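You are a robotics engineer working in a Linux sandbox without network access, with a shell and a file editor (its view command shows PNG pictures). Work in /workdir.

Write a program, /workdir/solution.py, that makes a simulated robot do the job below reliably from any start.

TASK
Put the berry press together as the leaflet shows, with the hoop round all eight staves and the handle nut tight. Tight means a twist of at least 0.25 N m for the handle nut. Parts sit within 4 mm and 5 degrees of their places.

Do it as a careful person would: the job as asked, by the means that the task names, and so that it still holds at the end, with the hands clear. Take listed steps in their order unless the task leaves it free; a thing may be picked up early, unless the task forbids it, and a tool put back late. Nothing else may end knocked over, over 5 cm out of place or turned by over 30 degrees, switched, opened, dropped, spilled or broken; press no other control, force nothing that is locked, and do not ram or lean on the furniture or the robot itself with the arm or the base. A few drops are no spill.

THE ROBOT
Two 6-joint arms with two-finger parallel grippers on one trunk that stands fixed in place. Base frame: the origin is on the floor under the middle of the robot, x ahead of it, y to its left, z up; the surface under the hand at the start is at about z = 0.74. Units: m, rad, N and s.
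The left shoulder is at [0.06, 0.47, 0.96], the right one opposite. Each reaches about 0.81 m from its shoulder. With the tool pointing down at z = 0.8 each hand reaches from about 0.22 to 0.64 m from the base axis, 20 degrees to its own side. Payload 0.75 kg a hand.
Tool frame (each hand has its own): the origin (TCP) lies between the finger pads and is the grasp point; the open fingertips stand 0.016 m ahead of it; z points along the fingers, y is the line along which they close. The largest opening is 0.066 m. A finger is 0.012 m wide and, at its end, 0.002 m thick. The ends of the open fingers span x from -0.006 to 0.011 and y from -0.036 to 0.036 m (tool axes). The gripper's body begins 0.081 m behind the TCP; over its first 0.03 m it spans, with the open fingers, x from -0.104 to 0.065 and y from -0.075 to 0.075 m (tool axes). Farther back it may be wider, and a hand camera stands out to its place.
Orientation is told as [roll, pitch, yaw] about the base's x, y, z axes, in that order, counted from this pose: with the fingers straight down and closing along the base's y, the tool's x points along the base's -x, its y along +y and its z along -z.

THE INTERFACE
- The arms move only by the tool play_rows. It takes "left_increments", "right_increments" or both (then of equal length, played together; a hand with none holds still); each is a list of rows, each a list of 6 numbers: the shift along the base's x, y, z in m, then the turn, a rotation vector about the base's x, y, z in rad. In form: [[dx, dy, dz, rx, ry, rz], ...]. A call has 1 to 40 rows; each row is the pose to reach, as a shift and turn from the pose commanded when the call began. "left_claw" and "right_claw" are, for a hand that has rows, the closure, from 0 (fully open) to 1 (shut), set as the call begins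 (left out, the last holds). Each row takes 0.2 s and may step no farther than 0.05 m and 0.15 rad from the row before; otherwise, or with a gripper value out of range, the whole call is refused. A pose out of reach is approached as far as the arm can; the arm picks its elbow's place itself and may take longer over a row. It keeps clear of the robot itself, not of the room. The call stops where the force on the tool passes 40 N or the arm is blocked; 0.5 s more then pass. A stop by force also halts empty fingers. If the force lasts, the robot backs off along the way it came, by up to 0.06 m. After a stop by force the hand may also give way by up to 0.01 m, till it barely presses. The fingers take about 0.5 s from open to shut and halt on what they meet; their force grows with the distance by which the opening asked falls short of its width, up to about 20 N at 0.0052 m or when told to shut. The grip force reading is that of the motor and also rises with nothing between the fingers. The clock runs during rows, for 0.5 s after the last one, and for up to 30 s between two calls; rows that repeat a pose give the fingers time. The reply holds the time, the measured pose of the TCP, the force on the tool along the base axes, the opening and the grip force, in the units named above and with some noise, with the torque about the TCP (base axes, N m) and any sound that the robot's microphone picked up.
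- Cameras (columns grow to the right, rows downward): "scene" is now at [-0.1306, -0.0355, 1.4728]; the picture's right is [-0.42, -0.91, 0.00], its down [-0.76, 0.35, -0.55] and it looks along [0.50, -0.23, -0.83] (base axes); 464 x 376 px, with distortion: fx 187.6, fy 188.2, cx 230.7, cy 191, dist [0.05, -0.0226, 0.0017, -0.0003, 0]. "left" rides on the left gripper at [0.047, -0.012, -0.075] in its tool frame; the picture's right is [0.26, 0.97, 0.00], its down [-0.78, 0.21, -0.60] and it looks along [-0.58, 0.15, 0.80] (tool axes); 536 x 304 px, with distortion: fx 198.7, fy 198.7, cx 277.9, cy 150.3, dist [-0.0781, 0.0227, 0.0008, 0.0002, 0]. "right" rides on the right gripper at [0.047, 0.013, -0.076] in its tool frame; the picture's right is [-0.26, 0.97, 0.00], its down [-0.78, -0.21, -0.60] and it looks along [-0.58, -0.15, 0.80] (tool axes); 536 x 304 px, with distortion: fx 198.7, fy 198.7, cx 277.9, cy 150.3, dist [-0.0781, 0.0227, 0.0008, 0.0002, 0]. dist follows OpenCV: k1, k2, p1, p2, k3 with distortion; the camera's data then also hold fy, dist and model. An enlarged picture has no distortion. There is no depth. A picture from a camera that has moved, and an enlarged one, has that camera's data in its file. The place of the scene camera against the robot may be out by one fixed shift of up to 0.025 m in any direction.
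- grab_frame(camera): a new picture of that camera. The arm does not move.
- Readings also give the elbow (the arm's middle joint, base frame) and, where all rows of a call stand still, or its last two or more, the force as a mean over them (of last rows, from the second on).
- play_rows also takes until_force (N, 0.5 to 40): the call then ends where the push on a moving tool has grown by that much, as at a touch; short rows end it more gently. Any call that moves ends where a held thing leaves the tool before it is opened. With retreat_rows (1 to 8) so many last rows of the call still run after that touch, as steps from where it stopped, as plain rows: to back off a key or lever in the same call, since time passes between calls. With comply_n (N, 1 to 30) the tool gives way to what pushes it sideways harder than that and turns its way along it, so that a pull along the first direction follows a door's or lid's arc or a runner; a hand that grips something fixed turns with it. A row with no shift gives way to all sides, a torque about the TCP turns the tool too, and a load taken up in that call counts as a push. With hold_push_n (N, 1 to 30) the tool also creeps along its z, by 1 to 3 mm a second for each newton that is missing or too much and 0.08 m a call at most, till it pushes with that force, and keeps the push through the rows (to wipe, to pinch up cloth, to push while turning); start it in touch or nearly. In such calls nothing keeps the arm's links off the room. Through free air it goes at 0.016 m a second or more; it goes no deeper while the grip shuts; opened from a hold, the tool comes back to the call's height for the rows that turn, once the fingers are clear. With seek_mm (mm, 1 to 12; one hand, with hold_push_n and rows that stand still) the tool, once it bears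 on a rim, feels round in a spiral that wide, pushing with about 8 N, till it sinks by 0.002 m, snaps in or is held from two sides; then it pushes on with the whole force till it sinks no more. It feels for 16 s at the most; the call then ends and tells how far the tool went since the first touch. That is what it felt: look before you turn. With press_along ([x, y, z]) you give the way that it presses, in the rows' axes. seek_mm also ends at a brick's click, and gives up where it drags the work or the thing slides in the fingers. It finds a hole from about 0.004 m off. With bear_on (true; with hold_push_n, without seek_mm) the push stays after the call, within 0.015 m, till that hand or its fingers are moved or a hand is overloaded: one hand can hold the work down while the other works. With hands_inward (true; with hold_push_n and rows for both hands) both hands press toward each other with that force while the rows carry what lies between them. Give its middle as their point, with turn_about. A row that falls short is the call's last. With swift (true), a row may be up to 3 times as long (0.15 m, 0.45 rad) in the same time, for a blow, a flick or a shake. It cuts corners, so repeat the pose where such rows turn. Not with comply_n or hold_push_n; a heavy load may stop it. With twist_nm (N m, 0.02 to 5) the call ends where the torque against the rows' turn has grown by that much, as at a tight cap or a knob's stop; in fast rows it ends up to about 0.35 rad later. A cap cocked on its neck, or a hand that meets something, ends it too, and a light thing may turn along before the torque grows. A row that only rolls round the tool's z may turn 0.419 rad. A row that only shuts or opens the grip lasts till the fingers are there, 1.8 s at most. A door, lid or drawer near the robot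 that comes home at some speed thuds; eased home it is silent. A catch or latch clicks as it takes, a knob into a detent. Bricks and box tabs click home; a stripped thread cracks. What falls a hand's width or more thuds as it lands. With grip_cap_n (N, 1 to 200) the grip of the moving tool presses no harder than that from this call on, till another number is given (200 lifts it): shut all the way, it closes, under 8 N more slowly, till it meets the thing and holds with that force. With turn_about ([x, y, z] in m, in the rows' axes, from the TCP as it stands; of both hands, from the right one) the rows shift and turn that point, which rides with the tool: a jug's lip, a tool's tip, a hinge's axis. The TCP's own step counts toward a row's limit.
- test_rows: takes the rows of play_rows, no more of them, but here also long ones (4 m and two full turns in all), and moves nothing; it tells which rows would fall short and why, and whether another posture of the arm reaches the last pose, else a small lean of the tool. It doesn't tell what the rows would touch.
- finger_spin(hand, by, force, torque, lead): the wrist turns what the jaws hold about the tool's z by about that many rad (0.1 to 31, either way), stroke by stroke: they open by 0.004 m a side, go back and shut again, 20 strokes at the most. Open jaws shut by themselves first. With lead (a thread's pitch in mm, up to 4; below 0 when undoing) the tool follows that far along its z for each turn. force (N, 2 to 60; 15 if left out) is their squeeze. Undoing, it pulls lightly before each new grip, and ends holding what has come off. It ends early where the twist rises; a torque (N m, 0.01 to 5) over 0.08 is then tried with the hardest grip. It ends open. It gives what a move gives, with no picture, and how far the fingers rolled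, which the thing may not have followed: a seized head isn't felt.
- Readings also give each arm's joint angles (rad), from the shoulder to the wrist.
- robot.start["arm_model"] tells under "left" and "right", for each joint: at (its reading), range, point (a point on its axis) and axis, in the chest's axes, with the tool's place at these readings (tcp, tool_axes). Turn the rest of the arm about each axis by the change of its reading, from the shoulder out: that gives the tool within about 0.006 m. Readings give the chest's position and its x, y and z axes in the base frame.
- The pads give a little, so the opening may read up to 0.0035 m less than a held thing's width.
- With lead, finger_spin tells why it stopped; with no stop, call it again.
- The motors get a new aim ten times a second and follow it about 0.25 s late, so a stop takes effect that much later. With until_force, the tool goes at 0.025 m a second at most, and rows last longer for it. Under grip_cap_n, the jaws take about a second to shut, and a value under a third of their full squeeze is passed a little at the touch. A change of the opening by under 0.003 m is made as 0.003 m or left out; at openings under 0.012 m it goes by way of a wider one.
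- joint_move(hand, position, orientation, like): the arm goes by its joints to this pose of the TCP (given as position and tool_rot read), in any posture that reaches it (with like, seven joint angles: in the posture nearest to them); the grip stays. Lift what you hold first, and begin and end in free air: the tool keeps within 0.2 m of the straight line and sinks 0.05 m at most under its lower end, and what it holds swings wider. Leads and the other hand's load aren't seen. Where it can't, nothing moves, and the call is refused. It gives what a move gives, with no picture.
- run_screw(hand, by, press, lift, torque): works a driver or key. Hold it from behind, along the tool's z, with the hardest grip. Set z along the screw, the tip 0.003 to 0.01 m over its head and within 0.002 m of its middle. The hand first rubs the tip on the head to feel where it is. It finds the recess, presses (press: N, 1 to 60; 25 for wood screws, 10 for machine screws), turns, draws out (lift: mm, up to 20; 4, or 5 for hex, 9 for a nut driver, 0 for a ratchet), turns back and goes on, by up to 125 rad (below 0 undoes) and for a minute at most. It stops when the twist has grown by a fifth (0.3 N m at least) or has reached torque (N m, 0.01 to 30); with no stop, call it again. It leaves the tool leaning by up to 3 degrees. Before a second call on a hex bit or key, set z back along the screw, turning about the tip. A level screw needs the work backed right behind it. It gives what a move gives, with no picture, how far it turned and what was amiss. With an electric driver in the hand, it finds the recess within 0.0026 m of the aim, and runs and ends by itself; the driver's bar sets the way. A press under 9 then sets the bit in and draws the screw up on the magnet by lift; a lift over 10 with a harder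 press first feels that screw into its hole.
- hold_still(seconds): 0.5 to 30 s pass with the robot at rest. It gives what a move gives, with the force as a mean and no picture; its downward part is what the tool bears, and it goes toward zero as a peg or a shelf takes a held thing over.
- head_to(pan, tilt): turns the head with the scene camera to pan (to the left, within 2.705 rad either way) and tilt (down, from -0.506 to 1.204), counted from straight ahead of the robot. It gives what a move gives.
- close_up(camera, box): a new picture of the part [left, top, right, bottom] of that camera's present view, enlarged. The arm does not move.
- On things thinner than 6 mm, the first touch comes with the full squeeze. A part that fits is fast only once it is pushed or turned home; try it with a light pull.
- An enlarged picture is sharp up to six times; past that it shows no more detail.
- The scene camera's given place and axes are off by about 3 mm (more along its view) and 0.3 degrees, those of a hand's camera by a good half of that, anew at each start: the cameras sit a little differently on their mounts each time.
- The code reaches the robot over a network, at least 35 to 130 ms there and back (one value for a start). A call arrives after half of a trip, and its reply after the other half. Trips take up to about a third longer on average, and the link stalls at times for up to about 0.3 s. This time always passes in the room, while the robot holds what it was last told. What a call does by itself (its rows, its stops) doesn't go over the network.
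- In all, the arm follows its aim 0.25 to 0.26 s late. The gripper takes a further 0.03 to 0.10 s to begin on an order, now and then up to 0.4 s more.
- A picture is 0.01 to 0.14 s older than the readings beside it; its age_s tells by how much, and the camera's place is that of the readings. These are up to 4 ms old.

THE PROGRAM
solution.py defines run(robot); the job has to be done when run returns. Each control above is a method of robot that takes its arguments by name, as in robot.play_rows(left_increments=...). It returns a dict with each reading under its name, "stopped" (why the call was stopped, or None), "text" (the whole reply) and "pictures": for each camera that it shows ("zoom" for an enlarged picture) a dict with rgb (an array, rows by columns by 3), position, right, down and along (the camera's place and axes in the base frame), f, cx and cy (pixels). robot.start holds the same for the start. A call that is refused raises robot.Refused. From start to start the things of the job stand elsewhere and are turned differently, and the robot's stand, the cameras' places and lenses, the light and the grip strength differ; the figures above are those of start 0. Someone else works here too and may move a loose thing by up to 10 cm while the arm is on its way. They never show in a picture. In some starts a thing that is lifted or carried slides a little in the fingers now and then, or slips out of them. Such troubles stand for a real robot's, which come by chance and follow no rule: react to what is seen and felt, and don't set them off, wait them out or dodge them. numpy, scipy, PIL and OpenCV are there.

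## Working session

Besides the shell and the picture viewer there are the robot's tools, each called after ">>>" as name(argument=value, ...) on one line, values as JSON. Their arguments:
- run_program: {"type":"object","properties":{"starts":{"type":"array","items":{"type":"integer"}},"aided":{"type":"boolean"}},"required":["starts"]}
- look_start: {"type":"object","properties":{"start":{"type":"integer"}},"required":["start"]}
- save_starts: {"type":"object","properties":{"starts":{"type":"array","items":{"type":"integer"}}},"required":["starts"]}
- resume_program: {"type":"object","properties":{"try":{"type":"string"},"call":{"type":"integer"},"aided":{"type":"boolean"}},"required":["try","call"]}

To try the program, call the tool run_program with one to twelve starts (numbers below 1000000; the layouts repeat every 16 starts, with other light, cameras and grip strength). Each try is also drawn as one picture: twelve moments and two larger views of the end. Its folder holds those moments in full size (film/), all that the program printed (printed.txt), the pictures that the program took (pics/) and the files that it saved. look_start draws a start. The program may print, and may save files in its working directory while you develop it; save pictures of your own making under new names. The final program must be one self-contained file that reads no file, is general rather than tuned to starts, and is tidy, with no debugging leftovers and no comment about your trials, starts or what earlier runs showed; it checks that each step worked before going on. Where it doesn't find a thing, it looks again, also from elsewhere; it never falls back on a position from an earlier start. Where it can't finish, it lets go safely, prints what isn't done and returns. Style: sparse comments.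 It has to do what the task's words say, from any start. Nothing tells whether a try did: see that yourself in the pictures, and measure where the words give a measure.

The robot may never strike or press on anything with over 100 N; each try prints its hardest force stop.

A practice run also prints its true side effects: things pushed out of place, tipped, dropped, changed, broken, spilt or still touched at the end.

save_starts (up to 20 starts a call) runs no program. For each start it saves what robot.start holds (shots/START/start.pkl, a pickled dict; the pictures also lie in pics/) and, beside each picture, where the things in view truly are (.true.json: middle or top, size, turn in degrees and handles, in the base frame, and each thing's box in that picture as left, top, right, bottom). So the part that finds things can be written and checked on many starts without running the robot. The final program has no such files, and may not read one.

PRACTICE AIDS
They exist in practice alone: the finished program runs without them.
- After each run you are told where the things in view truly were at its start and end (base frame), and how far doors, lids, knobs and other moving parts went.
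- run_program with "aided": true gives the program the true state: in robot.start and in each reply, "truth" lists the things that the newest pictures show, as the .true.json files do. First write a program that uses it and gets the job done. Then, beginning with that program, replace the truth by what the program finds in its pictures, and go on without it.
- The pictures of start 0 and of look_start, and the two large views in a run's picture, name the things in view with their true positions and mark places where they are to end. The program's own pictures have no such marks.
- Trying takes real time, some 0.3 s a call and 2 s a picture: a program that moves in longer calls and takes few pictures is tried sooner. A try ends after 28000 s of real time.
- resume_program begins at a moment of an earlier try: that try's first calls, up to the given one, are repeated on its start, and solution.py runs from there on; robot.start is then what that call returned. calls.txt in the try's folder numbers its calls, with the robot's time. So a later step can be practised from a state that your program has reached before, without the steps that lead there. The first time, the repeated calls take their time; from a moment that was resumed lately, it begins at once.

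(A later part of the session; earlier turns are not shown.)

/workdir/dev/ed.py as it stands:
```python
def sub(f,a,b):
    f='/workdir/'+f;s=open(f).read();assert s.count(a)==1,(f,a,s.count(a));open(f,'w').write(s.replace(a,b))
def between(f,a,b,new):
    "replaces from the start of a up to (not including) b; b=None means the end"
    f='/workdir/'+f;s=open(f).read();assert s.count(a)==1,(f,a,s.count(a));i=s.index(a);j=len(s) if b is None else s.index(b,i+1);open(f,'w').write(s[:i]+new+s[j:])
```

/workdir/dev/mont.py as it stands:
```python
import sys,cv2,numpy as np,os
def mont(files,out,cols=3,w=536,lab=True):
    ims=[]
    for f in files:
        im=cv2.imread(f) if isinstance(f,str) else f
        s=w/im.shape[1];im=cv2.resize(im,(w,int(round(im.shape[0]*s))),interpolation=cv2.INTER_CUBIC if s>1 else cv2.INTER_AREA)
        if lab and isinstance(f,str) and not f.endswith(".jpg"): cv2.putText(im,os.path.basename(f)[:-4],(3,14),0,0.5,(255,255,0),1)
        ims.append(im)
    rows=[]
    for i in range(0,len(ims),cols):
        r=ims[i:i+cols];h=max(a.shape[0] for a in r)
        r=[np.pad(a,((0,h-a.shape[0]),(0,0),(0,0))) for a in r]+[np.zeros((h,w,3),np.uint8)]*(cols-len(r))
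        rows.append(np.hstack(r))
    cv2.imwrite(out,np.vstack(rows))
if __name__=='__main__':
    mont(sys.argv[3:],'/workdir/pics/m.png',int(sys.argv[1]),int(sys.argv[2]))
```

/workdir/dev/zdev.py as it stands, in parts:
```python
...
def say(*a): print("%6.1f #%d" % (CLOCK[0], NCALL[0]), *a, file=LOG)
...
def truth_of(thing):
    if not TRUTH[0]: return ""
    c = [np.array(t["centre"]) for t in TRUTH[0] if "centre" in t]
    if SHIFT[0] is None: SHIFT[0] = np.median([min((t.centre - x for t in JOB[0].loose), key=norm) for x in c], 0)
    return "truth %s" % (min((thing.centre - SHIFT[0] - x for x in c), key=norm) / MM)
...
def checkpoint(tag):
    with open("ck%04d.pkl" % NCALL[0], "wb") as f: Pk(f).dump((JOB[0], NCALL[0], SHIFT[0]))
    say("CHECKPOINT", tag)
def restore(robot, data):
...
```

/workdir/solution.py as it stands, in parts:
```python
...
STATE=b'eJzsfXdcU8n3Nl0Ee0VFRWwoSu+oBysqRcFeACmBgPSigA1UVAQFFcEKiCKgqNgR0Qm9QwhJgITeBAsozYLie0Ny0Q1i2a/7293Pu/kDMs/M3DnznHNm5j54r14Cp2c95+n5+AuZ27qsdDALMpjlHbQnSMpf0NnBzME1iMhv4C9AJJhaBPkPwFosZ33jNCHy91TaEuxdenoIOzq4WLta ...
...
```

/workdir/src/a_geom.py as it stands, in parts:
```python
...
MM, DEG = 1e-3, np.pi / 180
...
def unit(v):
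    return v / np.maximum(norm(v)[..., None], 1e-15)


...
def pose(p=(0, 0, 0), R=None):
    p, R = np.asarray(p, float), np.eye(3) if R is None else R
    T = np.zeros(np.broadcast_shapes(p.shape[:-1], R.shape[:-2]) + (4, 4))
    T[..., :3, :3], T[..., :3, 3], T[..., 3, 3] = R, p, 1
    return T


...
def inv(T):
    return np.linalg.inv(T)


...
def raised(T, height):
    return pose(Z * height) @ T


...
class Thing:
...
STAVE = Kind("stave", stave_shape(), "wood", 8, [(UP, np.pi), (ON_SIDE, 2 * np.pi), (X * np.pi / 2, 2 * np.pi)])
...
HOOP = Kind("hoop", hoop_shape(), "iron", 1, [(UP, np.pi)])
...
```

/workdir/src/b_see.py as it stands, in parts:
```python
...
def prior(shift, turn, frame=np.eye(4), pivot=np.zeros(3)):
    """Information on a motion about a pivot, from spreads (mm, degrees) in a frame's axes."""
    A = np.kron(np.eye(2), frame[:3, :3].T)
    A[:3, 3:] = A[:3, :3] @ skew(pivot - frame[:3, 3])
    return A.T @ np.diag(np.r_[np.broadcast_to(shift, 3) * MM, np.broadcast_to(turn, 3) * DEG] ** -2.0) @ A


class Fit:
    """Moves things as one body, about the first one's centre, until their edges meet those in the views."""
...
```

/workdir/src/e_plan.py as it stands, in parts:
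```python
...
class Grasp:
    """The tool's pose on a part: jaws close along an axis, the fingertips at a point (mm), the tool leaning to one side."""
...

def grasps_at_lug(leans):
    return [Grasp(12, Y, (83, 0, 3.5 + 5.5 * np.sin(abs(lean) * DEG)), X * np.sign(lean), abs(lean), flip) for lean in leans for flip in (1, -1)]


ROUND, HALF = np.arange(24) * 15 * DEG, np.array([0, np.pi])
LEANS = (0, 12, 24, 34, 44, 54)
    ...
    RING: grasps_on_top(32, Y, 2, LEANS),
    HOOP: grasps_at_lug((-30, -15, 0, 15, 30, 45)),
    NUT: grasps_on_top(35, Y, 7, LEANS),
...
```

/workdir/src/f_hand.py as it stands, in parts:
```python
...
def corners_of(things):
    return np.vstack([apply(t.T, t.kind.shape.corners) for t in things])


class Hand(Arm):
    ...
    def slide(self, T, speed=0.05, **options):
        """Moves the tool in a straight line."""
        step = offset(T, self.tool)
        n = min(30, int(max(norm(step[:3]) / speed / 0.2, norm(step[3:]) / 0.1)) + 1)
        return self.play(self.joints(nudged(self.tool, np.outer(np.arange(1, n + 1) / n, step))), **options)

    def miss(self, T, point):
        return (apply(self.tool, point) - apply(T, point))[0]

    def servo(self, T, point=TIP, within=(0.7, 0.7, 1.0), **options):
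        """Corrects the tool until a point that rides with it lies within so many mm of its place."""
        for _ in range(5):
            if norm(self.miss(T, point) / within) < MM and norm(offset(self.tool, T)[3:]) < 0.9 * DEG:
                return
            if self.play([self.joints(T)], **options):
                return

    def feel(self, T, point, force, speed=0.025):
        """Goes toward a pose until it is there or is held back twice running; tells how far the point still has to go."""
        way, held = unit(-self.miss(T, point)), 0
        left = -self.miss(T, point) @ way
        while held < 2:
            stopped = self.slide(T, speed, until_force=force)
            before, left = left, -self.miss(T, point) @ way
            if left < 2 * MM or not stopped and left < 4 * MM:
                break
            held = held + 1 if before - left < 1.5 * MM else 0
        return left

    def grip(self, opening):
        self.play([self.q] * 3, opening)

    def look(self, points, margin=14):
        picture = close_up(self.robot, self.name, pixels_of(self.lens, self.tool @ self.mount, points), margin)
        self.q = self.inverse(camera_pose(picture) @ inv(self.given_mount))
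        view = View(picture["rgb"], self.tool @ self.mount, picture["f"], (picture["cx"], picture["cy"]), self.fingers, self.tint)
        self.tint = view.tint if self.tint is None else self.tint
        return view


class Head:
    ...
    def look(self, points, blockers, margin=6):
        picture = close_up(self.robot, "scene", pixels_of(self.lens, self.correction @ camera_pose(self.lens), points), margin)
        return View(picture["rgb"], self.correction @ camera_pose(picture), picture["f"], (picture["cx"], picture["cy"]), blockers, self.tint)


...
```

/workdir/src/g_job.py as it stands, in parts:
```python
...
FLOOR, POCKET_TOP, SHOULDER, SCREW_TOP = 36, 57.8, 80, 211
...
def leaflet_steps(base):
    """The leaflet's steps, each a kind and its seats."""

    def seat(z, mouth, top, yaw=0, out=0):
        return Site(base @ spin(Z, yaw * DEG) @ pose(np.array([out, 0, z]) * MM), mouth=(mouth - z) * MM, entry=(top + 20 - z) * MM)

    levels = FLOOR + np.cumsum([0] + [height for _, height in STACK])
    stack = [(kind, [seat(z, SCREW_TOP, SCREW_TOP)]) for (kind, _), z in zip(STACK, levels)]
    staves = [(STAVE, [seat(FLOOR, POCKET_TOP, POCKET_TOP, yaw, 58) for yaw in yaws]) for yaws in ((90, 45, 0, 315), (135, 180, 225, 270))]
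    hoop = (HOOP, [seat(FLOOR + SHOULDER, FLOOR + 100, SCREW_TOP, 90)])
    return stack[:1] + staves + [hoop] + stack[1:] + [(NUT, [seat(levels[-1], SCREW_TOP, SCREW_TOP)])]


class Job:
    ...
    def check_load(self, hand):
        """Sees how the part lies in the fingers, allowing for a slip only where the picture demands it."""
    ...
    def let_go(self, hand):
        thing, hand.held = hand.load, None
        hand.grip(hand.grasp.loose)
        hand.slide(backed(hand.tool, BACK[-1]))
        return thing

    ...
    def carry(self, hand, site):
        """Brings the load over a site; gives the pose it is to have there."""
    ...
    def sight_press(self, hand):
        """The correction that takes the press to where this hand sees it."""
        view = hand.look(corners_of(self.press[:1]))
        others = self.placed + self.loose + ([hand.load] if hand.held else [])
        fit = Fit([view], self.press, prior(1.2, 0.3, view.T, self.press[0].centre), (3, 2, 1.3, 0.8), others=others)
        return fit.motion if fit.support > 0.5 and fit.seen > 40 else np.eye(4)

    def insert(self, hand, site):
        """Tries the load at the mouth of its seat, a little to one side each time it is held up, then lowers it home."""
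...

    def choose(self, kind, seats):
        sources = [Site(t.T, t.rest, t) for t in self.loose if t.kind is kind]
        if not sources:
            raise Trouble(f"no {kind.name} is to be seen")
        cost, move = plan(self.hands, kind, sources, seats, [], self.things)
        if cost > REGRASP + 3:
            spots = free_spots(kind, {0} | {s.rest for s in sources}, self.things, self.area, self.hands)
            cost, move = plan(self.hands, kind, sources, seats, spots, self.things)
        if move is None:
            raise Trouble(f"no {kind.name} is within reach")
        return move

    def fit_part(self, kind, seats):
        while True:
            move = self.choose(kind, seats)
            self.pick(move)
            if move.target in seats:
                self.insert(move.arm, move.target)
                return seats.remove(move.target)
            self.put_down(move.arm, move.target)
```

```bash
cd /workdir && cat dev/zdev.py dev/m1.py dev/m3.py dev/build.sh dev/lg.sh dev/lib.py dev/t_plan.py dev/ed.py
```

```text
# ================================================================ DEV LAYER
import pickle, time, traceback, base64, zlib, io
np.set_printoptions(precision=1, suppress=True, linewidth=200)
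LOG = open("log.txt", "w", buffering=1)
NCALL = [0]; CLOCK = [0.0]; T0 = time.time(); VIEWS = []; TRUTH = [None]
def say(*a): print("%6.1f #%d" % (CLOCK[0], NCALL[0]), *a, file=LOG)
class Tap:
    def __init__(s, robot): s._r = robot; s.start = robot.start; s.Refused = robot.Refused; TRUTH[0] = robot.start.get("truth")
    def __getattr__(s, name):
        f = getattr(s._r, name)
        def call(**k):
            NCALL[0] += 1
            r = f(**k); CLOCK[0] = r.get("clock", CLOCK[0])
            if r.get("truth"): TRUTH[0] = r["truth"]
            extra = [l for l in r.get("text", "").split("\n") if l and not l.startswith(("left_", "right_", "chest", "head", "clock", "left joints", "right joints", "stops so far")) and "changed by as much" not in l]
            if name not in ("close_up", "grab_frame") and extra: say("   !", name, " / ".join(extra)[:260])
            return r
        return call
def draw(view, things, k=1):
    im = cv2.resize(np.clip(view.rgb - 6, 0, 255).astype(np.uint8)[..., ::-1], None, fx=k, fy=k, interpolation=cv2.INTER_CUBIC)
    for t in things:
        P, o, ol, _ = t.kind.shape.edges(apply(inv(t.T), view.eye)[0]); P = apply(t.T, P)
        v = view.unhidden(P, [x for x in things if x is not t] + view.blockers)
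        for u, l in zip((view.project(P[v]) + .5) * k - .5, ol[v]): cv2.circle(im, tuple(int(a) for a in np.round(u * 16)), 12, (0, 255, 0) if l else (255, 120, 0), -1, shift=4)
    return im
def shot(tag, view, things):
    im = draw(view, things); cv2.putText(im, "%d %s" % (NCALL[0], tag), (4, 14), 0, .5, (0, 255, 255), 1)
    cv2.imwrite("v%04d_%s.jpg" % (NCALL[0], tag.split()[0]), im, [1, 88])
def wrap_method(cls, name):
    def deco(g):
        f = getattr(cls, name); setattr(cls, name, lambda *a, **k: g(f, *a, **k))
    return deco
def tilt(T): return np.degrees(np.arccos(min(1, -T[2, 2])))
LASTVIEW = [None]; LASTFIT = [None]
@wrap_method(Hand, "look")
def _(f, s, *a, **k):
    v = LASTVIEW[0] = f(s, *a, **k); VIEWS.append(dict(call=NCALL[0], hand=s.name, T=v.T, f=v.f, centre=v.centre, tool=s.tool, gap=s.gap, tint=s.tint, held=s.held and (s.held.kind.name, s.held.T), things=[(t.kind.name, t.T, t.rest) for t in JOB[0].things if t.kind.name != "leaflet"]))
    return v
@wrap_method(Fit, "__init__")
def _(f, s, *a, **k): f(s, *a, **k); LASTFIT[0] = s
@wrap_method(Hand, "play")
def _(f, s, path, opening=None, **k):
    r = f(s, path, opening, **k); e = offset(s.tool @ pose(TIP), s.tool_at(path[-1]) @ pose(TIP))
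    say("     play", s.name[0], len(path), k or "", "err", e[:3] / MM, e[3:] / DEG, "q %.2f %.2f" % (s.q[2], s.q[4]), "F", np.array(s.reply[s.name + "_contact_force"]), "gap %.1f" % (s.gap / MM), "STOP" if r else "")
    return r
@wrap_method(Calibration, "add")
def _(f, s, hand, view, fit, base):
    x = offset(fit.motion @ base, s.surveyed); f(s, hand, view, fit, base)
    say("  cal", hand.name, "sup %.2f" % fit.support, x[:3] / MM, x[3:] / DEG, "bias", hand.bias / DEG, "shift", hand.shift / MM, "mount", offset(hand.mount, hand.given_mount)[:3] / MM)
@wrap_method(Job, "refit")
def _(f, s, view, thing, reaches):
    T = thing.T; r = f(s, view, thing, reaches); x = offset(r.T, T)
    if r.shown > .05: say("  refit", thing.kind.name, thing.centre / MM, "score %.2f shown %.2f" % (r.score, r.shown), x[:2] / MM, "rise %.1f yaw %.1f" % (r.rise / MM, x[5] / DEG))
    if thing is TARGET[0]: shot("refit %.2f" % r.score, view, [Thing(r.kind, raised(r.T, r.rise))])
    return r
@wrap_method(Job, "check_load")
def _(f, s, hand):
    T = hand.held.T
    try: return f(s, hand)
    finally:
        if hand.held:
            x = offset(hand.held.T, T); shot("load %.2f" % hand.held.score, LASTVIEW[0], [hand.load])
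            say("  load sup %.2f seen %d" % (hand.held.score, LASTFIT[0].seen), x[:3] / MM, x[3:] / DEG, truth_of(hand.load))
@wrap_method(Job, "sight_press")
def _(f, s, hand):
    M = f(s, hand); fit = LASTFIT[0]; say("  press sup %.2f seen %d" % (fit.support, fit.seen), fit.x[:3] / MM, fit.x[3:] / DEG)
    shot("press %.2f" % fit.support, LASTVIEW[0], [Thing(t.kind, M @ t.T) for t in s.press + s.placed] + ([hand.load] if hand.held else [])); return M
@wrap_method(Job, "lower")
def _(f, s, hand, aim, *a, **k):
    r = f(s, hand, aim, *a, **k); say("  lower", hand.miss(aim, hand.held.T[:3, 3]) / MM); return r
@wrap_method(Hand, "feel")
def _(f, s, T, point, *a, **k):
    r = f(s, T, point, *a, **k); say("  feel left %.1f" % (r / MM), s.miss(T, point) / MM); return r
TARGET = [None]; JOB = [None]; SHIFT = [None]
def truth_of(thing):
    if not TRUTH[0]: return ""
    c = [np.array(t["centre"]) for t in TRUTH[0] if "centre" in t]
    if SHIFT[0] is None: SHIFT[0] = np.median([min((t.centre - x for t in JOB[0].loose), key=norm) for x in c], 0)
    return "truth %s" % (min((thing.centre - SHIFT[0] - x for x in c), key=norm) / MM)
@wrap_method(Job, "pick")
def _(f, s, m):
    TARGET[0] = m.source.thing
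    say("PICK", m.source.thing.kind.name, m.arm.name, "at", m.source.thing.centre / MM, "rest", m.source.thing.rest, "w %.0f tilt %.0f>%.0f" % (m.grasp.width / MM, tilt(m.source.T @ m.turn_in @ m.grasp.T), tilt(m.target.T @ m.turn_out @ m.grasp.T)), "to", m.target.T[:3, 3] / MM, "real %.0f" % (time.time() - T0))
    return f(s, m)
@wrap_method(Job, "note")
def _(f, s, found):
    f(s, found)
    for t in found: say("  found", t.kind.name, t.centre / MM, "rest", t.rest, "score %.2f" % t.score)
@wrap_method(Head, "overview")
def _(f, s, *a):
    v = f(s, *a); cv2.imwrite("v%04d_overview.jpg" % NCALL[0], np.clip(v.rgb - 6, 0, 255).astype(np.uint8)[..., ::-1]); return v
@wrap_method(Job, "__init__")
def _(f, s, robot): JOB[0] = s; f(s, robot)
@wrap_method(Job, "get_bearings")
def _(f, s): f(s); truth_of(s.press[0]); say("BASE", s.press[0].T[:3, 3] / MM, heading(s.press[0].T) / DEG, "true shift", SHIFT[0] is not None and SHIFT[0] / MM); checkpoint("bearings")
NAMED = {k.name: k for k in PARTS + (RACK, PEG, BASE, SCREW)}
NAMED.update({"g%s%d" % (k.name, i): g for k, gs in GRASPS.items() for i, g in enumerate(gs)})
class Pk(pickle.Pickler):
    def persistent_id(s, o):
        if isinstance(o, Tap): return "robot"
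        if isinstance(o, Kind) and o.name in NAMED: return o.name
        if isinstance(o, np.ndarray) and o.ndim == 3 and o.dtype == np.uint8: return "img%d,%d" % o.shape[:2]
        if isinstance(o, type) and o.__name__ in globals() and o.__module__ == __name__: return "cls" + o.__name__
def checkpoint(tag):
    with open("ck%04d.pkl" % NCALL[0], "wb") as f: Pk(f).dump((JOB[0], NCALL[0], SHIFT[0]))
    say("CHECKPOINT", tag)
def restore(robot, data):
    class Un(pickle.Unpickler):
        def persistent_load(s, k):
            if k == "robot": return robot
            if k.startswith("img"): return np.zeros((*map(int, k[3:].split(",")), 3), np.uint8)
            return globals()[k[3:]] if k.startswith("cls") else NAMED[k]
    JOB[0], NCALL[0], SHIFT[0] = Un(io.BytesIO(zlib.decompress(base64.b64decode(data)))).load()
    robot.start = dict(robot.start, pictures={"scene": JOB[0].head.lens, **{h.name: h.lens for h in JOB[0].hands}})
    return JOB[0]
def guarded(body):
    def run(robot):
        try: body(Tap(robot))
        except Exception as e: say(traceback.format_exc()); print("EXC", repr(e)[:200])
        say("END real %.0f" % (time.time() - T0)); pickle.dump(VIEWS, open("views.pkl", "wb"))
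    return run
@guarded
def run(robot):
    if STATE: job = restore(robot, STATE)
    else:
        job = Job(robot); job.get_bearings(); job.steps = leaflet_steps(job.press[0].T)
    for kind, seats in job.steps[:-1]:
        fails = 0
        while seats and fails < 3:
            try: job.fit_part(kind, seats); checkpoint(kind.name)
            except Trouble as e:
                say("TROUBLE", e); fails += 1
                if any(h.held for h in job.hands): raise
                for h in job.hands:
                    if np.abs(h.q - h.park).max() > .1: h.grip(.066); h.slide(raised(h.tool, .05))
                job.survey()
    for h in job.hands: job.park(h)
    v = job.head.look(corners_of(job.press), job.limbs); shot("end", v, job.press + job.placed); checkpoint("end")
@guarded
def run(robot):
    job = restore(robot, STATE); h = job.hands[1]
    def wall(angles, r, w, low, leans=(0, 12)):
        out = []
        for a in angles:
            ax = rot(Z * a * DEG) @ X
            for sg in (1, -1):
                out += [Grasp(w, ax, ax * r + Z * (low + 5.5 * np.sin(l * DEG)), sg * np.cross(Z, ax), l, f) for l in leans for f in (1, -1)]
        return out
    def hooptruth():
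        robot.grab_frame(camera="scene"); return [(t["centre"], t.get("tilt"), t["foot_top_z"]) for t in TRUTH[0] if "hoop" in t["name"]]
    variants = [("flat14", wall((45, 90, 135), 65, 6, 2, (0,))), ("corner14", wall((22.5, 67.5, 112.5, 157.5), 69.5, 8, 2, (0,))), ("corner8", wall((22.5, 67.5, 112.5, 157.5), 69.5, 8, 8, (0,))),
                ("lug50", [Grasp(12, Y, (74, 0, 7), X, 50, f) for f in (1, -1)])]
    for name, gs in variants:
      try:
        GRASPS[HOOP] = gs; t = [t for t in job.loose if t.kind is HOOP][0]; te = Terrain([o for o in job.things if o is not t]); src = Site(t.T, 0, t)
        opts = []
        for g in gs:
            for turn in spin(Z, HALF):
                T = (t.T @ turn @ g.T)[None]; opts.append(((reach_cost(h, T, np.array([.03])) + room_cost(h, T, g.wide, te))[0], g, turn))
        c, g, turn = min(opts, key=lambda o: o[0]); say("VARIANT", name, c, hooptruth())
        job.pick(Move(h, g, src, turn, src, turn)); T0_ = h.tool
        say("  T", hooptruth()); h.slide(raised(h.tool, .04)); r = robot.hold_still(seconds=3); say("  T", hooptruth(), r["right_contact_force"], r["right_torque"], r["right_finger_gap"])
        v = job.head.look(corners_of([h.load]), [], 20); shot("scene", v, [h.load])
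        for k in (1, -1, 1, -1): h.slide(nudged(h.tool, np.r_[0, 0, .03 * k, 0, 0, 0]), .15)
        say("  T", hooptruth()); job.check_load(h)
      except Trouble as e: say("TROUBLE", e)
      if h.held:
        h.slide(raised(T0_, -.03), .025); job.let_go(h); job.loose.append(t)
      job.survey()
#!/bin/bash
# build.sh [main.py [checkpoint.pkl]] : dev build of solution.py; no arguments = clean build
cd /workdir
if [ $# -eq 0 ]; then cat src/[a-z]_*.py > solution.py; exit; fi
cat src/[a-z]_*.py dev/zdev.py > solution.py
if [ -n "$2" ]; then python3 -c "import sys,zlib,base64;print('STATE=%r'%base64.b64encode(zlib.compress(open('$2','rb').read())))" >> solution.py; else echo "STATE=None" >> solution.py; fi
cat dev/$1 >> solution.py
python3 -m py_compile solution.py
#!/bin/bash
# lg.sh RUN FROM TO [pattern to drop]: log lines by call number
awk -v a=$2 -v b=$3 '{n=$2; sub("#","",n)} n+0>=a && n+0<=b' /workdir/runs/$1/log.txt | grep -vE "${4:-zzzz}" | sed -E "s/^ *[0-9.]+ //; s/\{'until_force': ([0-9]+)\}/uf\1/; s/ +/ /g; s/\[ /[/g" | cut -c1-${W:-150}
import sys,glob,pickle,time;sys.path[:0]=['/workdir/dev']
for _f in sorted(glob.glob('/workdir/src/[a-y]_*.py')): exec(compile(open(_f).read(),_f,'exec'),globals())
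from load import load
from mont import mont
np.set_printoptions(precision=2,suppress=True,linewidth=200)
KN={'basket stave':STAVE,'screw sleeve':SLEEVE,'oak pressing disc':DISC,'spacer block':SPACER,'thrust head':HEAD,'brass ring':RING,'iron hoop':HOOP,'handle nut':NUT}
def runs(): return [glob.glob('/workdir/runs/00[56]_start%d'%s)[0] for s in range(16)]
def campose(p): return pose(p['position'],np.array([p['right'],p['down'],p['along']]).T)
def mkview(p,T=None,**k): return View(p['rgb'],campose(p) if T is None else T,p['f'],(p['cx'],p['cy']),**k)
def draw(view,things,k=2,crop=None,others=(),text=None):
    im=cv2.resize((np.clip((view.rgb-6)*130/np.exp(view.tint[0])*.9,0,255)).astype(np.uint8)[...,::-1],None,fx=k,fy=k,interpolation=cv2.INTER_CUBIC);A=[]
    for t in things:
        P,o,ol,_=t.kind.shape.edges(apply(inv(t.T),view.eye)[0]);P=apply(t.T,P);v=view.unhidden(P,[x for x in things if x is not t]+list(others)+view.blockers)
        U=(view.project(P[v])+.5)*k-.5;A.append(U)
        for u,l in zip(U,ol[v]): cv2.circle(im,tuple(int(a) for a in np.round(u*16)),14,(0,255,0) if l else (255,120,0),-1,shift=4)
        if text and len(U): cv2.putText(im,text(t),tuple(int(a) for a in U.mean(0)),0,.5,(255,255,255),1)
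    if crop:
        U=np.vstack(A)
        if len(U):
            c=((U.min(0)+U.max(0))/2).astype(int);h=int(np.ptp(U,axis=0).max()/2+crop);im=np.pad(im,((h,h),(h,h),(0,0)));im=im[c[1]:c[1]+2*h,c[0]:c[0]+2*h]
    return im
def sceneview(s):
    L=load(runs()[s]);P=[d['pictures']['zoom'] for d in L[4:17]];rgb,f,c=mosaic(P);v=View(rgb,campose(P[0]),f,c);B=find_base(v)
    B0=pose([B[0,3],B[1,3],TABLE],rot(Z*heading(B)));v.T=B0@inv(B)@v.T;return v,B0,L
def top(v,c,half,z,res=.4):
    g=np.stack(np.meshgrid(np.arange(-half,half,res),np.arange(-half,half,res)),-1)*MM;P=np.dstack([c[0]-g[...,1],c[1]-g[...,0],np.full(g.shape[:2],z)])
    return np.clip(cv2.remap(v.rgb,v.project(P).astype(np.float32),None,cv2.INTER_CUBIC)*150/np.exp(v.tint[0]),0,255).astype(np.uint8)[...,::-1].copy()
import json
KK={k.name:k for k in PARTS+(RACK,PEG,BASE,SCREW)}
def runviews(run):
    "call -> (View, record) for the hand views of a run"
    d='/workdir/runs/'+run;J=[(json.load(open(f)),f[:-4]+'png') for f in sorted(glob.glob(d+'/pics/*_zoom.json'),key=lambda f:int(f.split('/')[-1].split('_')[0]))];out={};k=0
    for v in pickle.load(open(d+'/views.pkl','rb')):
        while abs(J[k][0]['f']-v['f'])+abs(J[k][0]['cx']-v['centre'][0])+abs(J[k][0]['cy']-v['centre'][1])>.3: k+=1
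        v['file']=J[k][1];k+=1;out[v['call']]=v
    return out
def viewof(v):
    fingers=[Thing(kind,v['tool']@pose(Y*side*v['gap']/2)) for kind,side in zip(FINGERS,(1,-1))]
    return View(cv2.imread(v['file'])[...,::-1],v['T'],v['f'],v['centre'],fingers,v['tint'])
def thingsof(v): return [Thing(KK[n],T,r) for n,T,r in v['things']]
from lib import *
from multiprocessing import Pool
cv2.setNumThreads(1)
KK={k.name:k for k in PARTS+(RACK,PEG)}
def world(s):
    B,lf,F=pickle.load(open('/workdir/dev/world%d.pkl'%s,'rb'))
    things=[Thing(KK[n],T,r) for n,T,r in F]
    fixed=press_at(B)+[Thing(Kind('leaflet',Shape([lf/MM],step=.05)),pose(Z*TABLE))]+[t for t in things if t.kind in(RACK,PEG)]
    return B,fixed,[t for t in things if t.kind in PARTS]
def steps(B):
    pk=lambda a:Site(B@spin(Z,a*DEG)@pose([.058,0,.04]),.04)
    on=lambda z,yaws=(0,):[Site(B@pose(Z*z*MM,rot(Z*y)),(232-z)*MM) for y in yaws]
    return [(SLEEVE,[on(40)]),(STAVE,[[pk(a)] for a in(90,45,0,315)]),(STAVE,[[pk(a)] for a in(135,180,225,270)]),(HOOP,[[Site(B@pose(Z*.1235,rot(Z*np.pi/2)),.11)]]),
      (DISC,[on(110)]),(SPACER,[on(138)]),(SPACER,[on(156)]),(HEAD,[on(174)]),(RING,[on(190)]),(NUT,[on(205,np.arange(12)*15*DEG)])]
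def desc(m):
    z=lambda T:np.degrees(np.arccos(min(1,-T[2,2])))
    return '%s w%.0f tilt %.0f>%.0f%s'%(m.arm.name[0],m.grasp.width*1e3,z(m.source.T@m.turn_in@m.grasp.T),z(m.target.T@m.turn_out@m.grasp.T),'^' if (m.target.T@m.turn_out@m.grasp.T)[2,0]>.01 else '')
def one(s):
    B,fixed,loose=world(s);arms=[Arm('left'),Arm('right')];out='start %d B %s\n'%(s,B[:2,3]);t0=time.time()
    area=np.vstack([apply(t.T,t.kind.shape.corners)[:,:2] for t in loose+fixed[:1]])
    for kind,groups in steps(B):
        while groups:
            if len(groups)>1:
                full=[[Thing(kind,g[0].T) for g in groups if g is not h] for h in groups]
                c=[]
                for g,f in zip(groups,full):
                    te=Terrain(fixed+loose+f);best=np.inf
                    for arm in arms:
                        for gr in GRASPS[kind]:
                            T=g[0].T@spin(Z,HALF)@gr.T;rc=reach_cost(arm,T,g[0].entry)+gr.cost
                            if rc.min()<best: best=min(best,(rc+room_cost(arm,T,gr.loose,te)).min())
                    c.append(best)
                g=groups[int(np.argmax(c))]
            else: g=groups[0]
            groups.remove(g);line='  %-13s'%kind.name+(' %4.0f'%(heading(g[0].T)/DEG) if kind is STAVE else '     ')
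            for it in range(4):
                src=[Site(t.T,thing=t) for t in loose if t.kind is kind]
                if not src: line+=' no source';break
                c,m=plan(arms,kind,src,g,[],fixed+loose)
                if c>REGRASP+3:
                    sp=free_spots(kind,{0}|{x.thing.rest for x in src},fixed+loose,area,arms)
                    c,m=plan(arms,kind,src,g,sp,fixed+loose)
                if m is None: line+=' NO PLAN %s'%[x.thing.centre for x in src];fixed.append(Thing(kind,g[0].T));break
                line+=' | %.1f %s from %s'%(c,desc(m),m.source.thing.centre[:2]);loose.remove(m.source.thing)
                if m.target in g: fixed.append(Thing(kind,m.target.T));break
                line+=' to %s'%m.target.T[:2,3];loose.append(Thing(kind,m.target.T,0 if m.target.T[2,2]>.9 else m.source.thing.rest))
            out+=line+'\n'
    return out+'  time %.0f'%(time.time()-t0)
if __name__=='__main__':
    for m in Pool(2).imap(one,[int(a) for a in sys.argv[1:]] or range(16)): print(m,flush=True)
def sub(f,a,b):
    f='/workdir/'+f;s=open(f).read();assert s.count(a)==1,(f,a,s.count(a));open(f,'w').write(s.replace(a,b))
def between(f,a,b,new):
    "replaces from the start of a up to (not including) b; b=None means the end"
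    f='/workdir/'+f;s=open(f).read();assert s.count(a)==1,(f,a,s.count(a));i=s.index(a);j=len(s) if b is None else s.index(b,i+1);open(f,'w').write(s[:i]+new+s[j:])
```

```bash
cd /workdir && ls runs/014_start5 runs/013_start5 | head -60; ls pics; cat runs/014_start5/printed.txt | head; ls shots/5
```

```text
runs/013_start5:
calls.txt
ck0066.pkl
ck0095.pkl
ck0128.pkl
ck0158.pkl
ck0190.pkl
ck0235.pkl
ck0266.pkl
ck0292.pkl
ck0348.pkl
ck0399.pkl
film
film.png
log.txt
pics
printed.txt
solution.py
v0019_overview.jpg
v0071_refit.jpg
v0074_refit.jpg
v0083_load.jpg
v0085_load.jpg
v0087_press.jpg
v0088_load.jpg
v0099_refit.jpg
v0103_refit.jpg
v0111_load.jpg
v0113_load.jpg
v0115_press.jpg
v0116_load.jpg
v0131_refit.jpg
v0133_refit.jpg
v0142_load.jpg
v0144_load.jpg
v0146_press.jpg
v0147_load.jpg
v0162_refit.jpg
v0165_refit.jpg
v0174_load.jpg
v0176_load.jpg
v0178_press.jpg
v0179_load.jpg
v0194_refit.jpg
v0200_refit.jpg
v0211_load.jpg
v0214_load.jpg
v0216_press.jpg
v0217_load.jpg
v0224_load.jpg
v0241_refit.jpg
v0245_refit.jpg
v0250_load.jpg
v0252_load.jpg
v0254_press.jpg
v0255_load.jpg
v0270_refit.jpg
v0273_refit.jpg
v0279_load.jpg
v0282_load.jpg
a.png
all.png
b.png
m.png
sv0.png
sv1.png
sv10.png
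sv11.png
sv12.png
sv13.png
sv14.png
sv15.png
sv2.png
sv3.png
sv4.png
sv5.png
sv6.png
sv7.png
sv8.png
sv9.png
pics
start.pkl
```

View /workdir/start0/pics/000_scene.png

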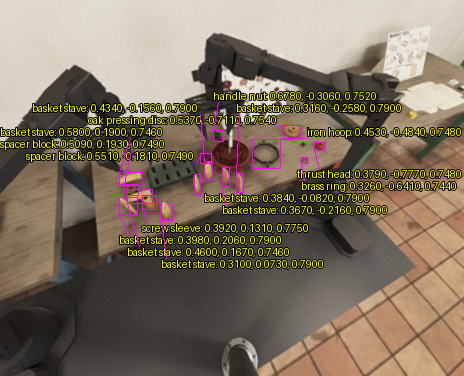

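```bash
cd /workdir && ls runs/014_start5 | tr '\n' ' '; grep -E "VARIANT|  T |TROUBLE" runs/014_start5/log.txt | cut -c1-200
```

```text
calls.txt film film.png log.txt pics printed.txt solution.py v0404_refit.jpg v0410_refit.jpg v0419_load.jpg v0424_scene.jpg v0430_load.jpg v0449_overview.jpg v0449_refit.jpg v0453_refit.jpg v0456_refit.jpg v0465_load.jpg v0470_scene.jpg v0476_load.jpg v0495_overview.jpg v0495_refit.jpg v0499_refit.jpg v0502_refit.jpg v0507_load.jpg v0512_scene.jpg v0533_overview.jpg v0538_refit.jpg v0541_refit.jpg v0545_load.jpg v0550_scene.jpg v0556_load.jpg v0575_overview.jpg v0575_refit.jpg views.pkl    0.0 #400 VARIANT flat14 0.0 [([0.535, -0.415, 0.748], 0, [0.74, 0.756])]
 572.3 #420   T [([0.53, -0.416, 0.768], 2, [0.758, 0.779])]
 577.5 #423   T [([0.533, -0.415, 0.808], 2, [0.798, 0.819])] [1.9, 0.5, -9.2] [0.01, 0.25, -0.06] 0.0059
 581.4 #429   T [([0.531, -0.416, 0.813], 1, [0.803, 0.823])]
 592.3 #450 VARIANT corner14 0.0 [([0.529, -0.416, 0.748], 0, [0.74, 0.756])]
 611.1 #466   T [([0.523, -0.414, 0.766], 2, [0.755, 0.777])]
 616.4 #469   T [([0.525, -0.414, 0.807], 1, [0.797, 0.817])] [3.3, 0.3, -9.5] [-0.27, -0.17, 0.01] 0.0094
 620.3 #475   T [([0.525, -0.414, 0.812], 1, [0.802, 0.822])]
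 630.8 #496 VARIANT corner8 0.0 [([0.526, -0.413, 0.748], 0, [0.74, 0.756])]
 646.0 #508   T [([0.526, -0.414, 0.76], 8, [0.737, 0.783])]
 651.3 #511   T [([0.529, -0.419, 0.781], 23, [0.728, 0.835])] [2.2, 0.0, -9.1] [-0.19, -0.12, 0.03] 0.0109
 655.9 #517   T [([0.538, -0.425, 0.748], 0, [0.74, 0.756])]
 655.9 #517 TROUBLE the part slipped out of the fingers
 659.2 #534 VARIANT lug50 0.0 [([0.538, -0.425, 0.748], 0, [0.74, 0.756])]
 676.0 #546   T [([0.533, -0.425, 0.759], 7, [0.739, 0.779])]
 681.2 #549   T [([0.532, -0.43, 0.781], 20, [0.739, 0.823])] [6.2, -2.7, -10.1] [-0.29, -0.17, -0.12] 0.0117
 685.2 #555   T [([0.538, -0.433, 0.786], 24, [0.74, 0.832])]
```

```bash
cd /workdir && python3 dev/mont.py 2 640 runs/014_start5/v0404_refit.jpg runs/014_start5/v0424_scene.jpg runs/014_start5/v0430_load.jpg runs/014_start5/v0449_overview.jpg
```

```text
(no output)
```

View /workdir/pics/m.png

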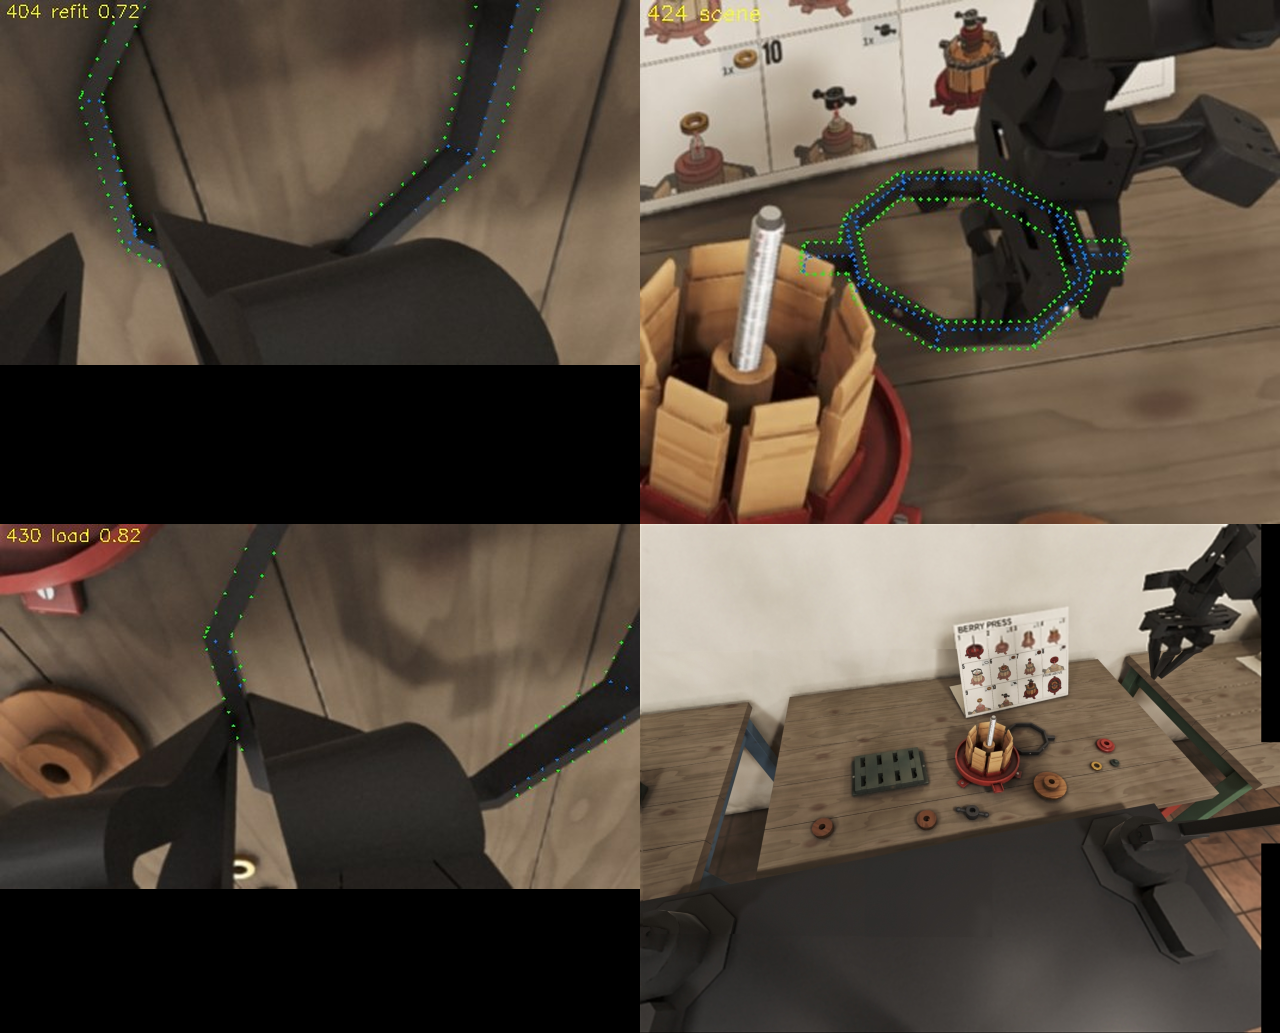

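```bash
cd /workdir && grep -nE "PICK|TROUBLE|CHECK" runs/013_start14/log.txt | cut -c1-160 | head; W=170 dev/lg.sh 013_start14 100 135 '  ! ' | head -50
```

```text
69: 136.7 #66 CHECKPOINT bearings
70: 136.7 #66 PICK sleeve left at [366.4 218.4 775. ] rest 0 w 34 tilt 54>54 to [ 453.9 -134.1  776. ] real 184
172: 250.2 #155 TROUBLE the left arm cannot reach there
#100 play l 28 uf8 err [-0.7 3.2 137.1] [1.1 0.4 -0.2] q 0.85 0.63 F [5.7 -6. 1.1] gap 31.8 STOP
#100 feel left 137.1 [-1.1 4.3 137. ]
#100 lower [-1.1 4.3 132. ]
#101 play l 6 err [0.5 -0.1 1.5] [0.3 -0.2 -0.2] q 0.68 0.76 F [-11.7 15. -4.6] gap 31.8 
#102 load sup 0.88 seen 123 [0.9 -0.4 2.5] [0.2 0.7 0.5] truth [-2. 1. 2.2]
#103 play l 1 err [-0.3 -1.5 0.6] [-0.1 0.1 0. ] q 0.70 0.75 F [7.9 -10.1 2.1] gap 31.8 
#104 play l 1 err [-0.8 -1. -3.6] [0.2 0.5 0.1] q 0.70 0.75 F [10.6 -14.7 1.6] gap 31.8 
#105 play l 1 err [0.3 -0.3 -6.5] [0.4 -0.1 -0.2] q 0.71 0.74 F [14. -20. 2.3] gap 31.8 
#106 play l 1 err [0.9 0.1 -2.1] [0.1 -0.1 -0.1] q 0.71 0.75 F [0.3 -0.6 -5.7] gap 31.8 
#107 play l 1 err [1.9 0.6 0.1] [0.1 -0. 0.3] q 0.70 0.75 F [5.9 -6.9 -3.3] gap 31.8 
#108 play l 7 uf6 err [1.3 0.8 14.3] [-0.1 0.3 0.5] q 0.72 0.74 F [-1.8 2.1 -0.8] gap 31.8 STOP
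#109 play l 6 uf6 err [1.2 1.5 11.3] [0.4 -0.1 0.1] q 0.72 0.74 F [-5.1 6.5 -4.1] gap 31.8 STOP
#110 play l 5 uf6 err [0.7 1. 9.7] [0.4 -0.1 -0. ] q 0.73 0.74 F [2.9 -2.9 -0.2] gap 31.8 STOP
#111 play l 5 uf6 err [0.2 0.8 8.8] [0.3 -0.1 -0.2] q 0.73 0.73 F [8.1 -10.4 2.2] gap 31.8 STOP
#112 play l 4 uf6 err [-0.4 1. 1.4] [0.4 0.1 -0.3] q 0.76 0.72 F [-4.4 6.9 -1.3] gap 31.8 STOP
#112 feel left 1.4 [-0.5 1.4 1.4]
#113 play l 30 uf8 err [-0. 1.5 161.9] [0.6 0.2 -0.2] q 0.78 0.70 F [-7. 8.9 -5.2] gap 31.8 STOP
#114 play l 30 uf8 err [-1. 1.9 163.6] [0.9 0.3 -0.5] q 0.77 0.72 F [-8.3 10. -3.5] gap 31.8 STOP
#115 play l 30 uf8 err [-1.3 3.4 161.3] [1.3 0.5 -0.5] q 0.77 0.72 F [-8.6 10.9 -4.8] gap 31.8 STOP
#116 play l 30 uf8 err [-1.3 4.3 160. ] [1.5 0.7 -0.6] q 0.77 0.73 F [-9. 12.3 -4.5] gap 31.8 STOP
#117 play l 30 uf8 err [-1.1 5.2 155.8] [1.8 0.9 -0.6] q 0.78 0.72 F [-10.7 12.4 -5.9] gap 31.8 STOP
#118 play l 30 uf8 err [-0.7 4.9 155.9] [1.6 0.9 -0.4] q 0.78 0.72 F [0.6 -1. 0.4] gap 31.8 STOP
#119 play l 30 uf8 err [-0.2 4.3 153.9] [1.3 0.8 -0.3] q 0.79 0.70 F [4.6 -4.7 0.1] gap 31.8 STOP
#120 play l 30 uf8 err [-0.8 4.8 152.2] [1.5 1. -0.3] q 0.80 0.70 F [-6.1 6.7 -5.1] gap 31.8 STOP
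#121 play l 30 uf8 err [-0.9 4.6 151.8] [1.6 0.8 -0.3] q 0.80 0.70 F [-4.1 5.5 -2.8] gap 31.8 STOP
#122 play l 30 uf8 err [-1.2 4.8 150.7] [1.8 0.9 -0.7] q 0.79 0.71 F [-4.8 4.9 -4.6] gap 31.8 STOP
#122 feel left 150.7 [-2.1 6.6 150.7]
#122 lower [-2.1 6.6 145.7]
#123 play l 4 err [-0.8 1.5 6.8] [0.8 0.6 -0.3] q 0.63 0.82 F [-13.4 18.3 -5.3] gap 31.8 
#124 load sup 0.97 seen 118 [4. -1.4 5.7] [0.6 4.9 1. ] truth [-1.4 1.4 2.6]
#125 play l 1 err [1.5 -1.3 -4.9] [0.2 0.1 0.1] q 0.38 0.99 F [-10. 14. -2.8] gap 31.8 
#126 play l 1 err [-0.1 -0.9 -11. ] [0.6 0.5 0. ] q 0.41 0.98 F [10.3 -12.5 -1. ] gap 31.8 
#127 play l 1 err [-2.7 -0.4 23.5] [-1.3 -1. -0.8] q 0.29 1.05 F [-7.1 8.6 -0.4] gap 31.8 
#128 play l 1 err [0.9 0.2 -14.7] [0.8 0.5 0.4] q 0.45 0.96 F [14.5 -20.6 1.9] gap 31.8 
#129 play l 1 err [-0.7 -0. 11.6] [-0.8 -0.5 -0.1] q 0.38 1.00 F [-10.1 12.2 -2.8] gap 31.8 
#130 play l 12 uf6 err [-1.2 -0.5 22.3] [-0.6 -0.3 -0.4] q 0.40 0.98 F [-3.8 5.2 -4.2] gap 31.8 STOP
#131 play l 10 uf6 err [-1.1 -0.3 15.5] [-0.1 0. -0.3] q 0.42 0.98 F [-1.9 2.8 -3.3] gap 31.8 STOP
#132 play l 7 uf6 err [-0.1 0.3 9.7] [-0.2 0. -0.1] q 0.48 0.94 F [7.5 -10.5 1.2] gap 31.8 STOP
#133 play l 5 uf6 err [-0.8 1.2 2.2] [-0.5 -0.2 -0.2] q 0.57 0.88 F [1.2 -2.8 1.3] gap 31.8 STOP
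#134 play l 2 uf6 err [0.1 0.6 -4.1] [-0.1 -0.2 0. ] q 0.57 0.87 F [10.9 -15.3 1.6] gap 31.8 STOP
#134 feel left -4.1 [0.3 0.5 -4. ]
#135 play l 30 uf8 err [1.1 -1.8 143.8] [0.2 0.1 0.2] q 0.64 0.82 F [13. -18.5 1.5] gap 31.6 STOP
```

```bash
cd /workdir && cat > /tmp/p.py <<'EOF'
import sys; sys.path.insert(0,'/workdir/dev')
from ed import *
between('src/e_plan.py','def grasps_at_lug','ROUND, HALF','''def grasps_at_lug(low, leans):
    """One finger on a lug's end, one inside the hoop: wide enough to hold it level by its upper half."""
    return [Grasp(33.5, X, (78.75, 0, low + 5.5 * np.sin(abs(lean) * DEG)), Y * np.sign(lean), abs(lean), flip) for lean in leans for flip in (1, -1)]


''')
sub('src/e_plan.py','grasps_at_lug((-30, -15, 0, 15, 30, 45))','grasps_at_lug(7, (0, 12, -12, 24, -24, 34, -34, 44, -44))')
between('src/f_hand.py','    def feel(','    def grip(','''    def feel(self, T, point, force, speed=0.025):
        """Goes toward a pose until it is there or is held back; tells how far the point still has to go."""
        way = unit(-self.miss(T, point))

        def left():
            return -self.miss(T, point) @ way

        for _ in range(25):
            before = left()
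            if not self.slide(T, speed, until_force=force) and left() < 4 * MM or left() < 2 * MM:
                break
            if before - left() < 4 * MM:
                before = left()  # friction can pass for a touch, so a short plain push decides
                self.slide(pose(-way * max(0, before - 3.5 * MM)) @ T)
                if before - left() < 1.5 * MM or left() < 2 * MM:
                    break
        return left()

''')
sub('src/g_job.py','seat(FLOOR + SHOULDER, FLOOR + 100, SCREW_TOP, 90)','seat(FLOOR + 95, FLOOR + 100, SCREW_TOP, 90)')
sub('src/g_job.py','''        view = hand.look(corners_of(self.press[:1]))
        others = self.placed + self.loose + ([hand.load] if hand.held else [])
        fit = Fit([view], self.press, prior(1.2, 0.3, view.T, self.press[0].centre), (3, 2, 1.3, 0.8), others=others)
''','''        view = hand.look(corners_of(self.press))
        others = self.loose + ([hand.load] if hand.held else [])
        fit = Fit([view], self.press + self.placed, prior(1.2, 0.3, view.T, self.press[0].centre), (3, 2, 1.3, 0.8), others=others)
''')
sub('src/g_job.py','''    def choose(self''','''    def put_on_hoop(self, hand, site):
        seat = self.carry(hand, site)
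        hand.slide(raised(seat @ inv(hand.held.T), site.mouth + 0.012))
        local = self.sight_press(hand)
        self.check_load(hand)
        aim, foot = local @ seat @ inv(hand.held.T), hand.held.T[:3, 3]
        hand.servo(raised(aim, site.mouth + 0.004), foot, (0.7, 0.7, 1.8))
        hand.slide(aim, 0.015)
        hand.servo(aim, foot)
        self.check_load(hand)
        self.let_go(hand)
        self.placed.append(Thing(HOOP, raised(seat, -15 * MM)))

    def choose(self''')
sub('src/g_job.py','self.insert(move.arm, move.target)','(self.put_on_hoop if kind is HOOP else self.insert)(move.arm, move.target)')
sub('dev/m1.py','    if STATE: job = restore(robot, STATE)\n','''    if STATE:
        job = restore(robot, STATE); new = leaflet_steps(job.press[0].T)
        job.steps = [(k, s if k is STAVE or not s else n) for (k, s), (_, n) in zip(job.steps, new)]
''')
sub('dev/m1.py','checkpoint(kind.name)','checkpoint(kind.name); say("  placed", truth_of(job.placed[-1]))')
EOF
python3 /tmp/p.py && dev/build.sh m1.py runs/013_start5/ck0399.pkl
```

```text
(no output)
```

>>> resume_program(try="013_start5", call=399, aided=true)

```text
start 5: the program ran to its end; ended at 789 s after 197 calls; force stops 0; side effects: none; picture: runs/015_start5/film.png
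truly, at the start (base frame, m): screw sleeve middle [0.363, 0.148, 0.775], turned 88.0 degrees; oak pressing disc middle [0.332, -0.416, 0.754], turned 88.0 degrees; spacer block middle [0.29, -0.038, 0.749], turned 175.0 degrees; spacer block middle [0.321, 0.24, 0.749], turned -127.0 degrees; thrust head middle [0.448, -0.663, 0.748], turned 172.0 degrees; brass ring middle [0.374, -0.59, 0.744], turned -76.0 degrees; basket stave middle [0.341, 0.052, 0.79], turned -178.0 degrees; basket stave middle [0.449, 0.231, 0.79], turned 46.0 degrees; basket stave middle [0.605, 0.205, 0.79], turned -102.0 degrees; basket stave middle [0.424, -0.107, 0.79], turned 162.0 degrees; basket stave middle [0.37, -0.035, 0.79], turned -113.0 degrees; basket stave middle [0.565, 0.01, 0.79], turned -129.0 degrees; basket stave middle [0.564, -0.165, 0.79], turned -72.0 degrees; basket stave middle [0.555, -0.211, 0.79], turned 93.0 degrees; iron hoop middle [0.535, -0.415, 0.748], turned 80.0 degrees; handle nut middle [0.287, -0.165, 0.752], turned 66.0 degrees
truly, at the end (base frame, m): screw sleeve middle [0.446, -0.249, 0.811], turned 132.0 degrees; oak pressing disc middle [0.446, -0.249, 0.86], turned -29.0 degrees; spacer block middle [0.445, -0.25, 0.883], turned 174.0 degrees; spacer block middle [0.444, -0.25, 0.901], turned -117.0 degrees; thrust head middle [0.444, -0.251, 0.918], turned 173.0 degrees; brass ring middle [0.444, -0.25, 0.93], turned -97.0 degrees; basket stave middle [0.486, -0.291, 0.826], turned 135.0 degrees; basket stave middle [0.445, -0.308, 0.826], turned 90.0 degrees; basket stave middle [0.404, -0.209, 0.826], turned 135.0 degrees; basket stave middle [0.503, -0.25, 0.826], turned 180.0 degrees; basket stave middle [0.445, -0.192, 0.826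], turned -90.0 degrees; basket stave middle [0.387, -0.25, 0.826], turned -180.0 degrees; basket stave middle [0.486, -0.209, 0.826], turned 45.0 degrees; basket stave middle [0.404, -0.291, 0.826], turned 45.0 degrees; iron hoop middle [0.445, -0.25, 0.864], turned -89.0 degrees; handle nut middle [0.287, -0.165, 0.752], turned 66.0 degrees
```

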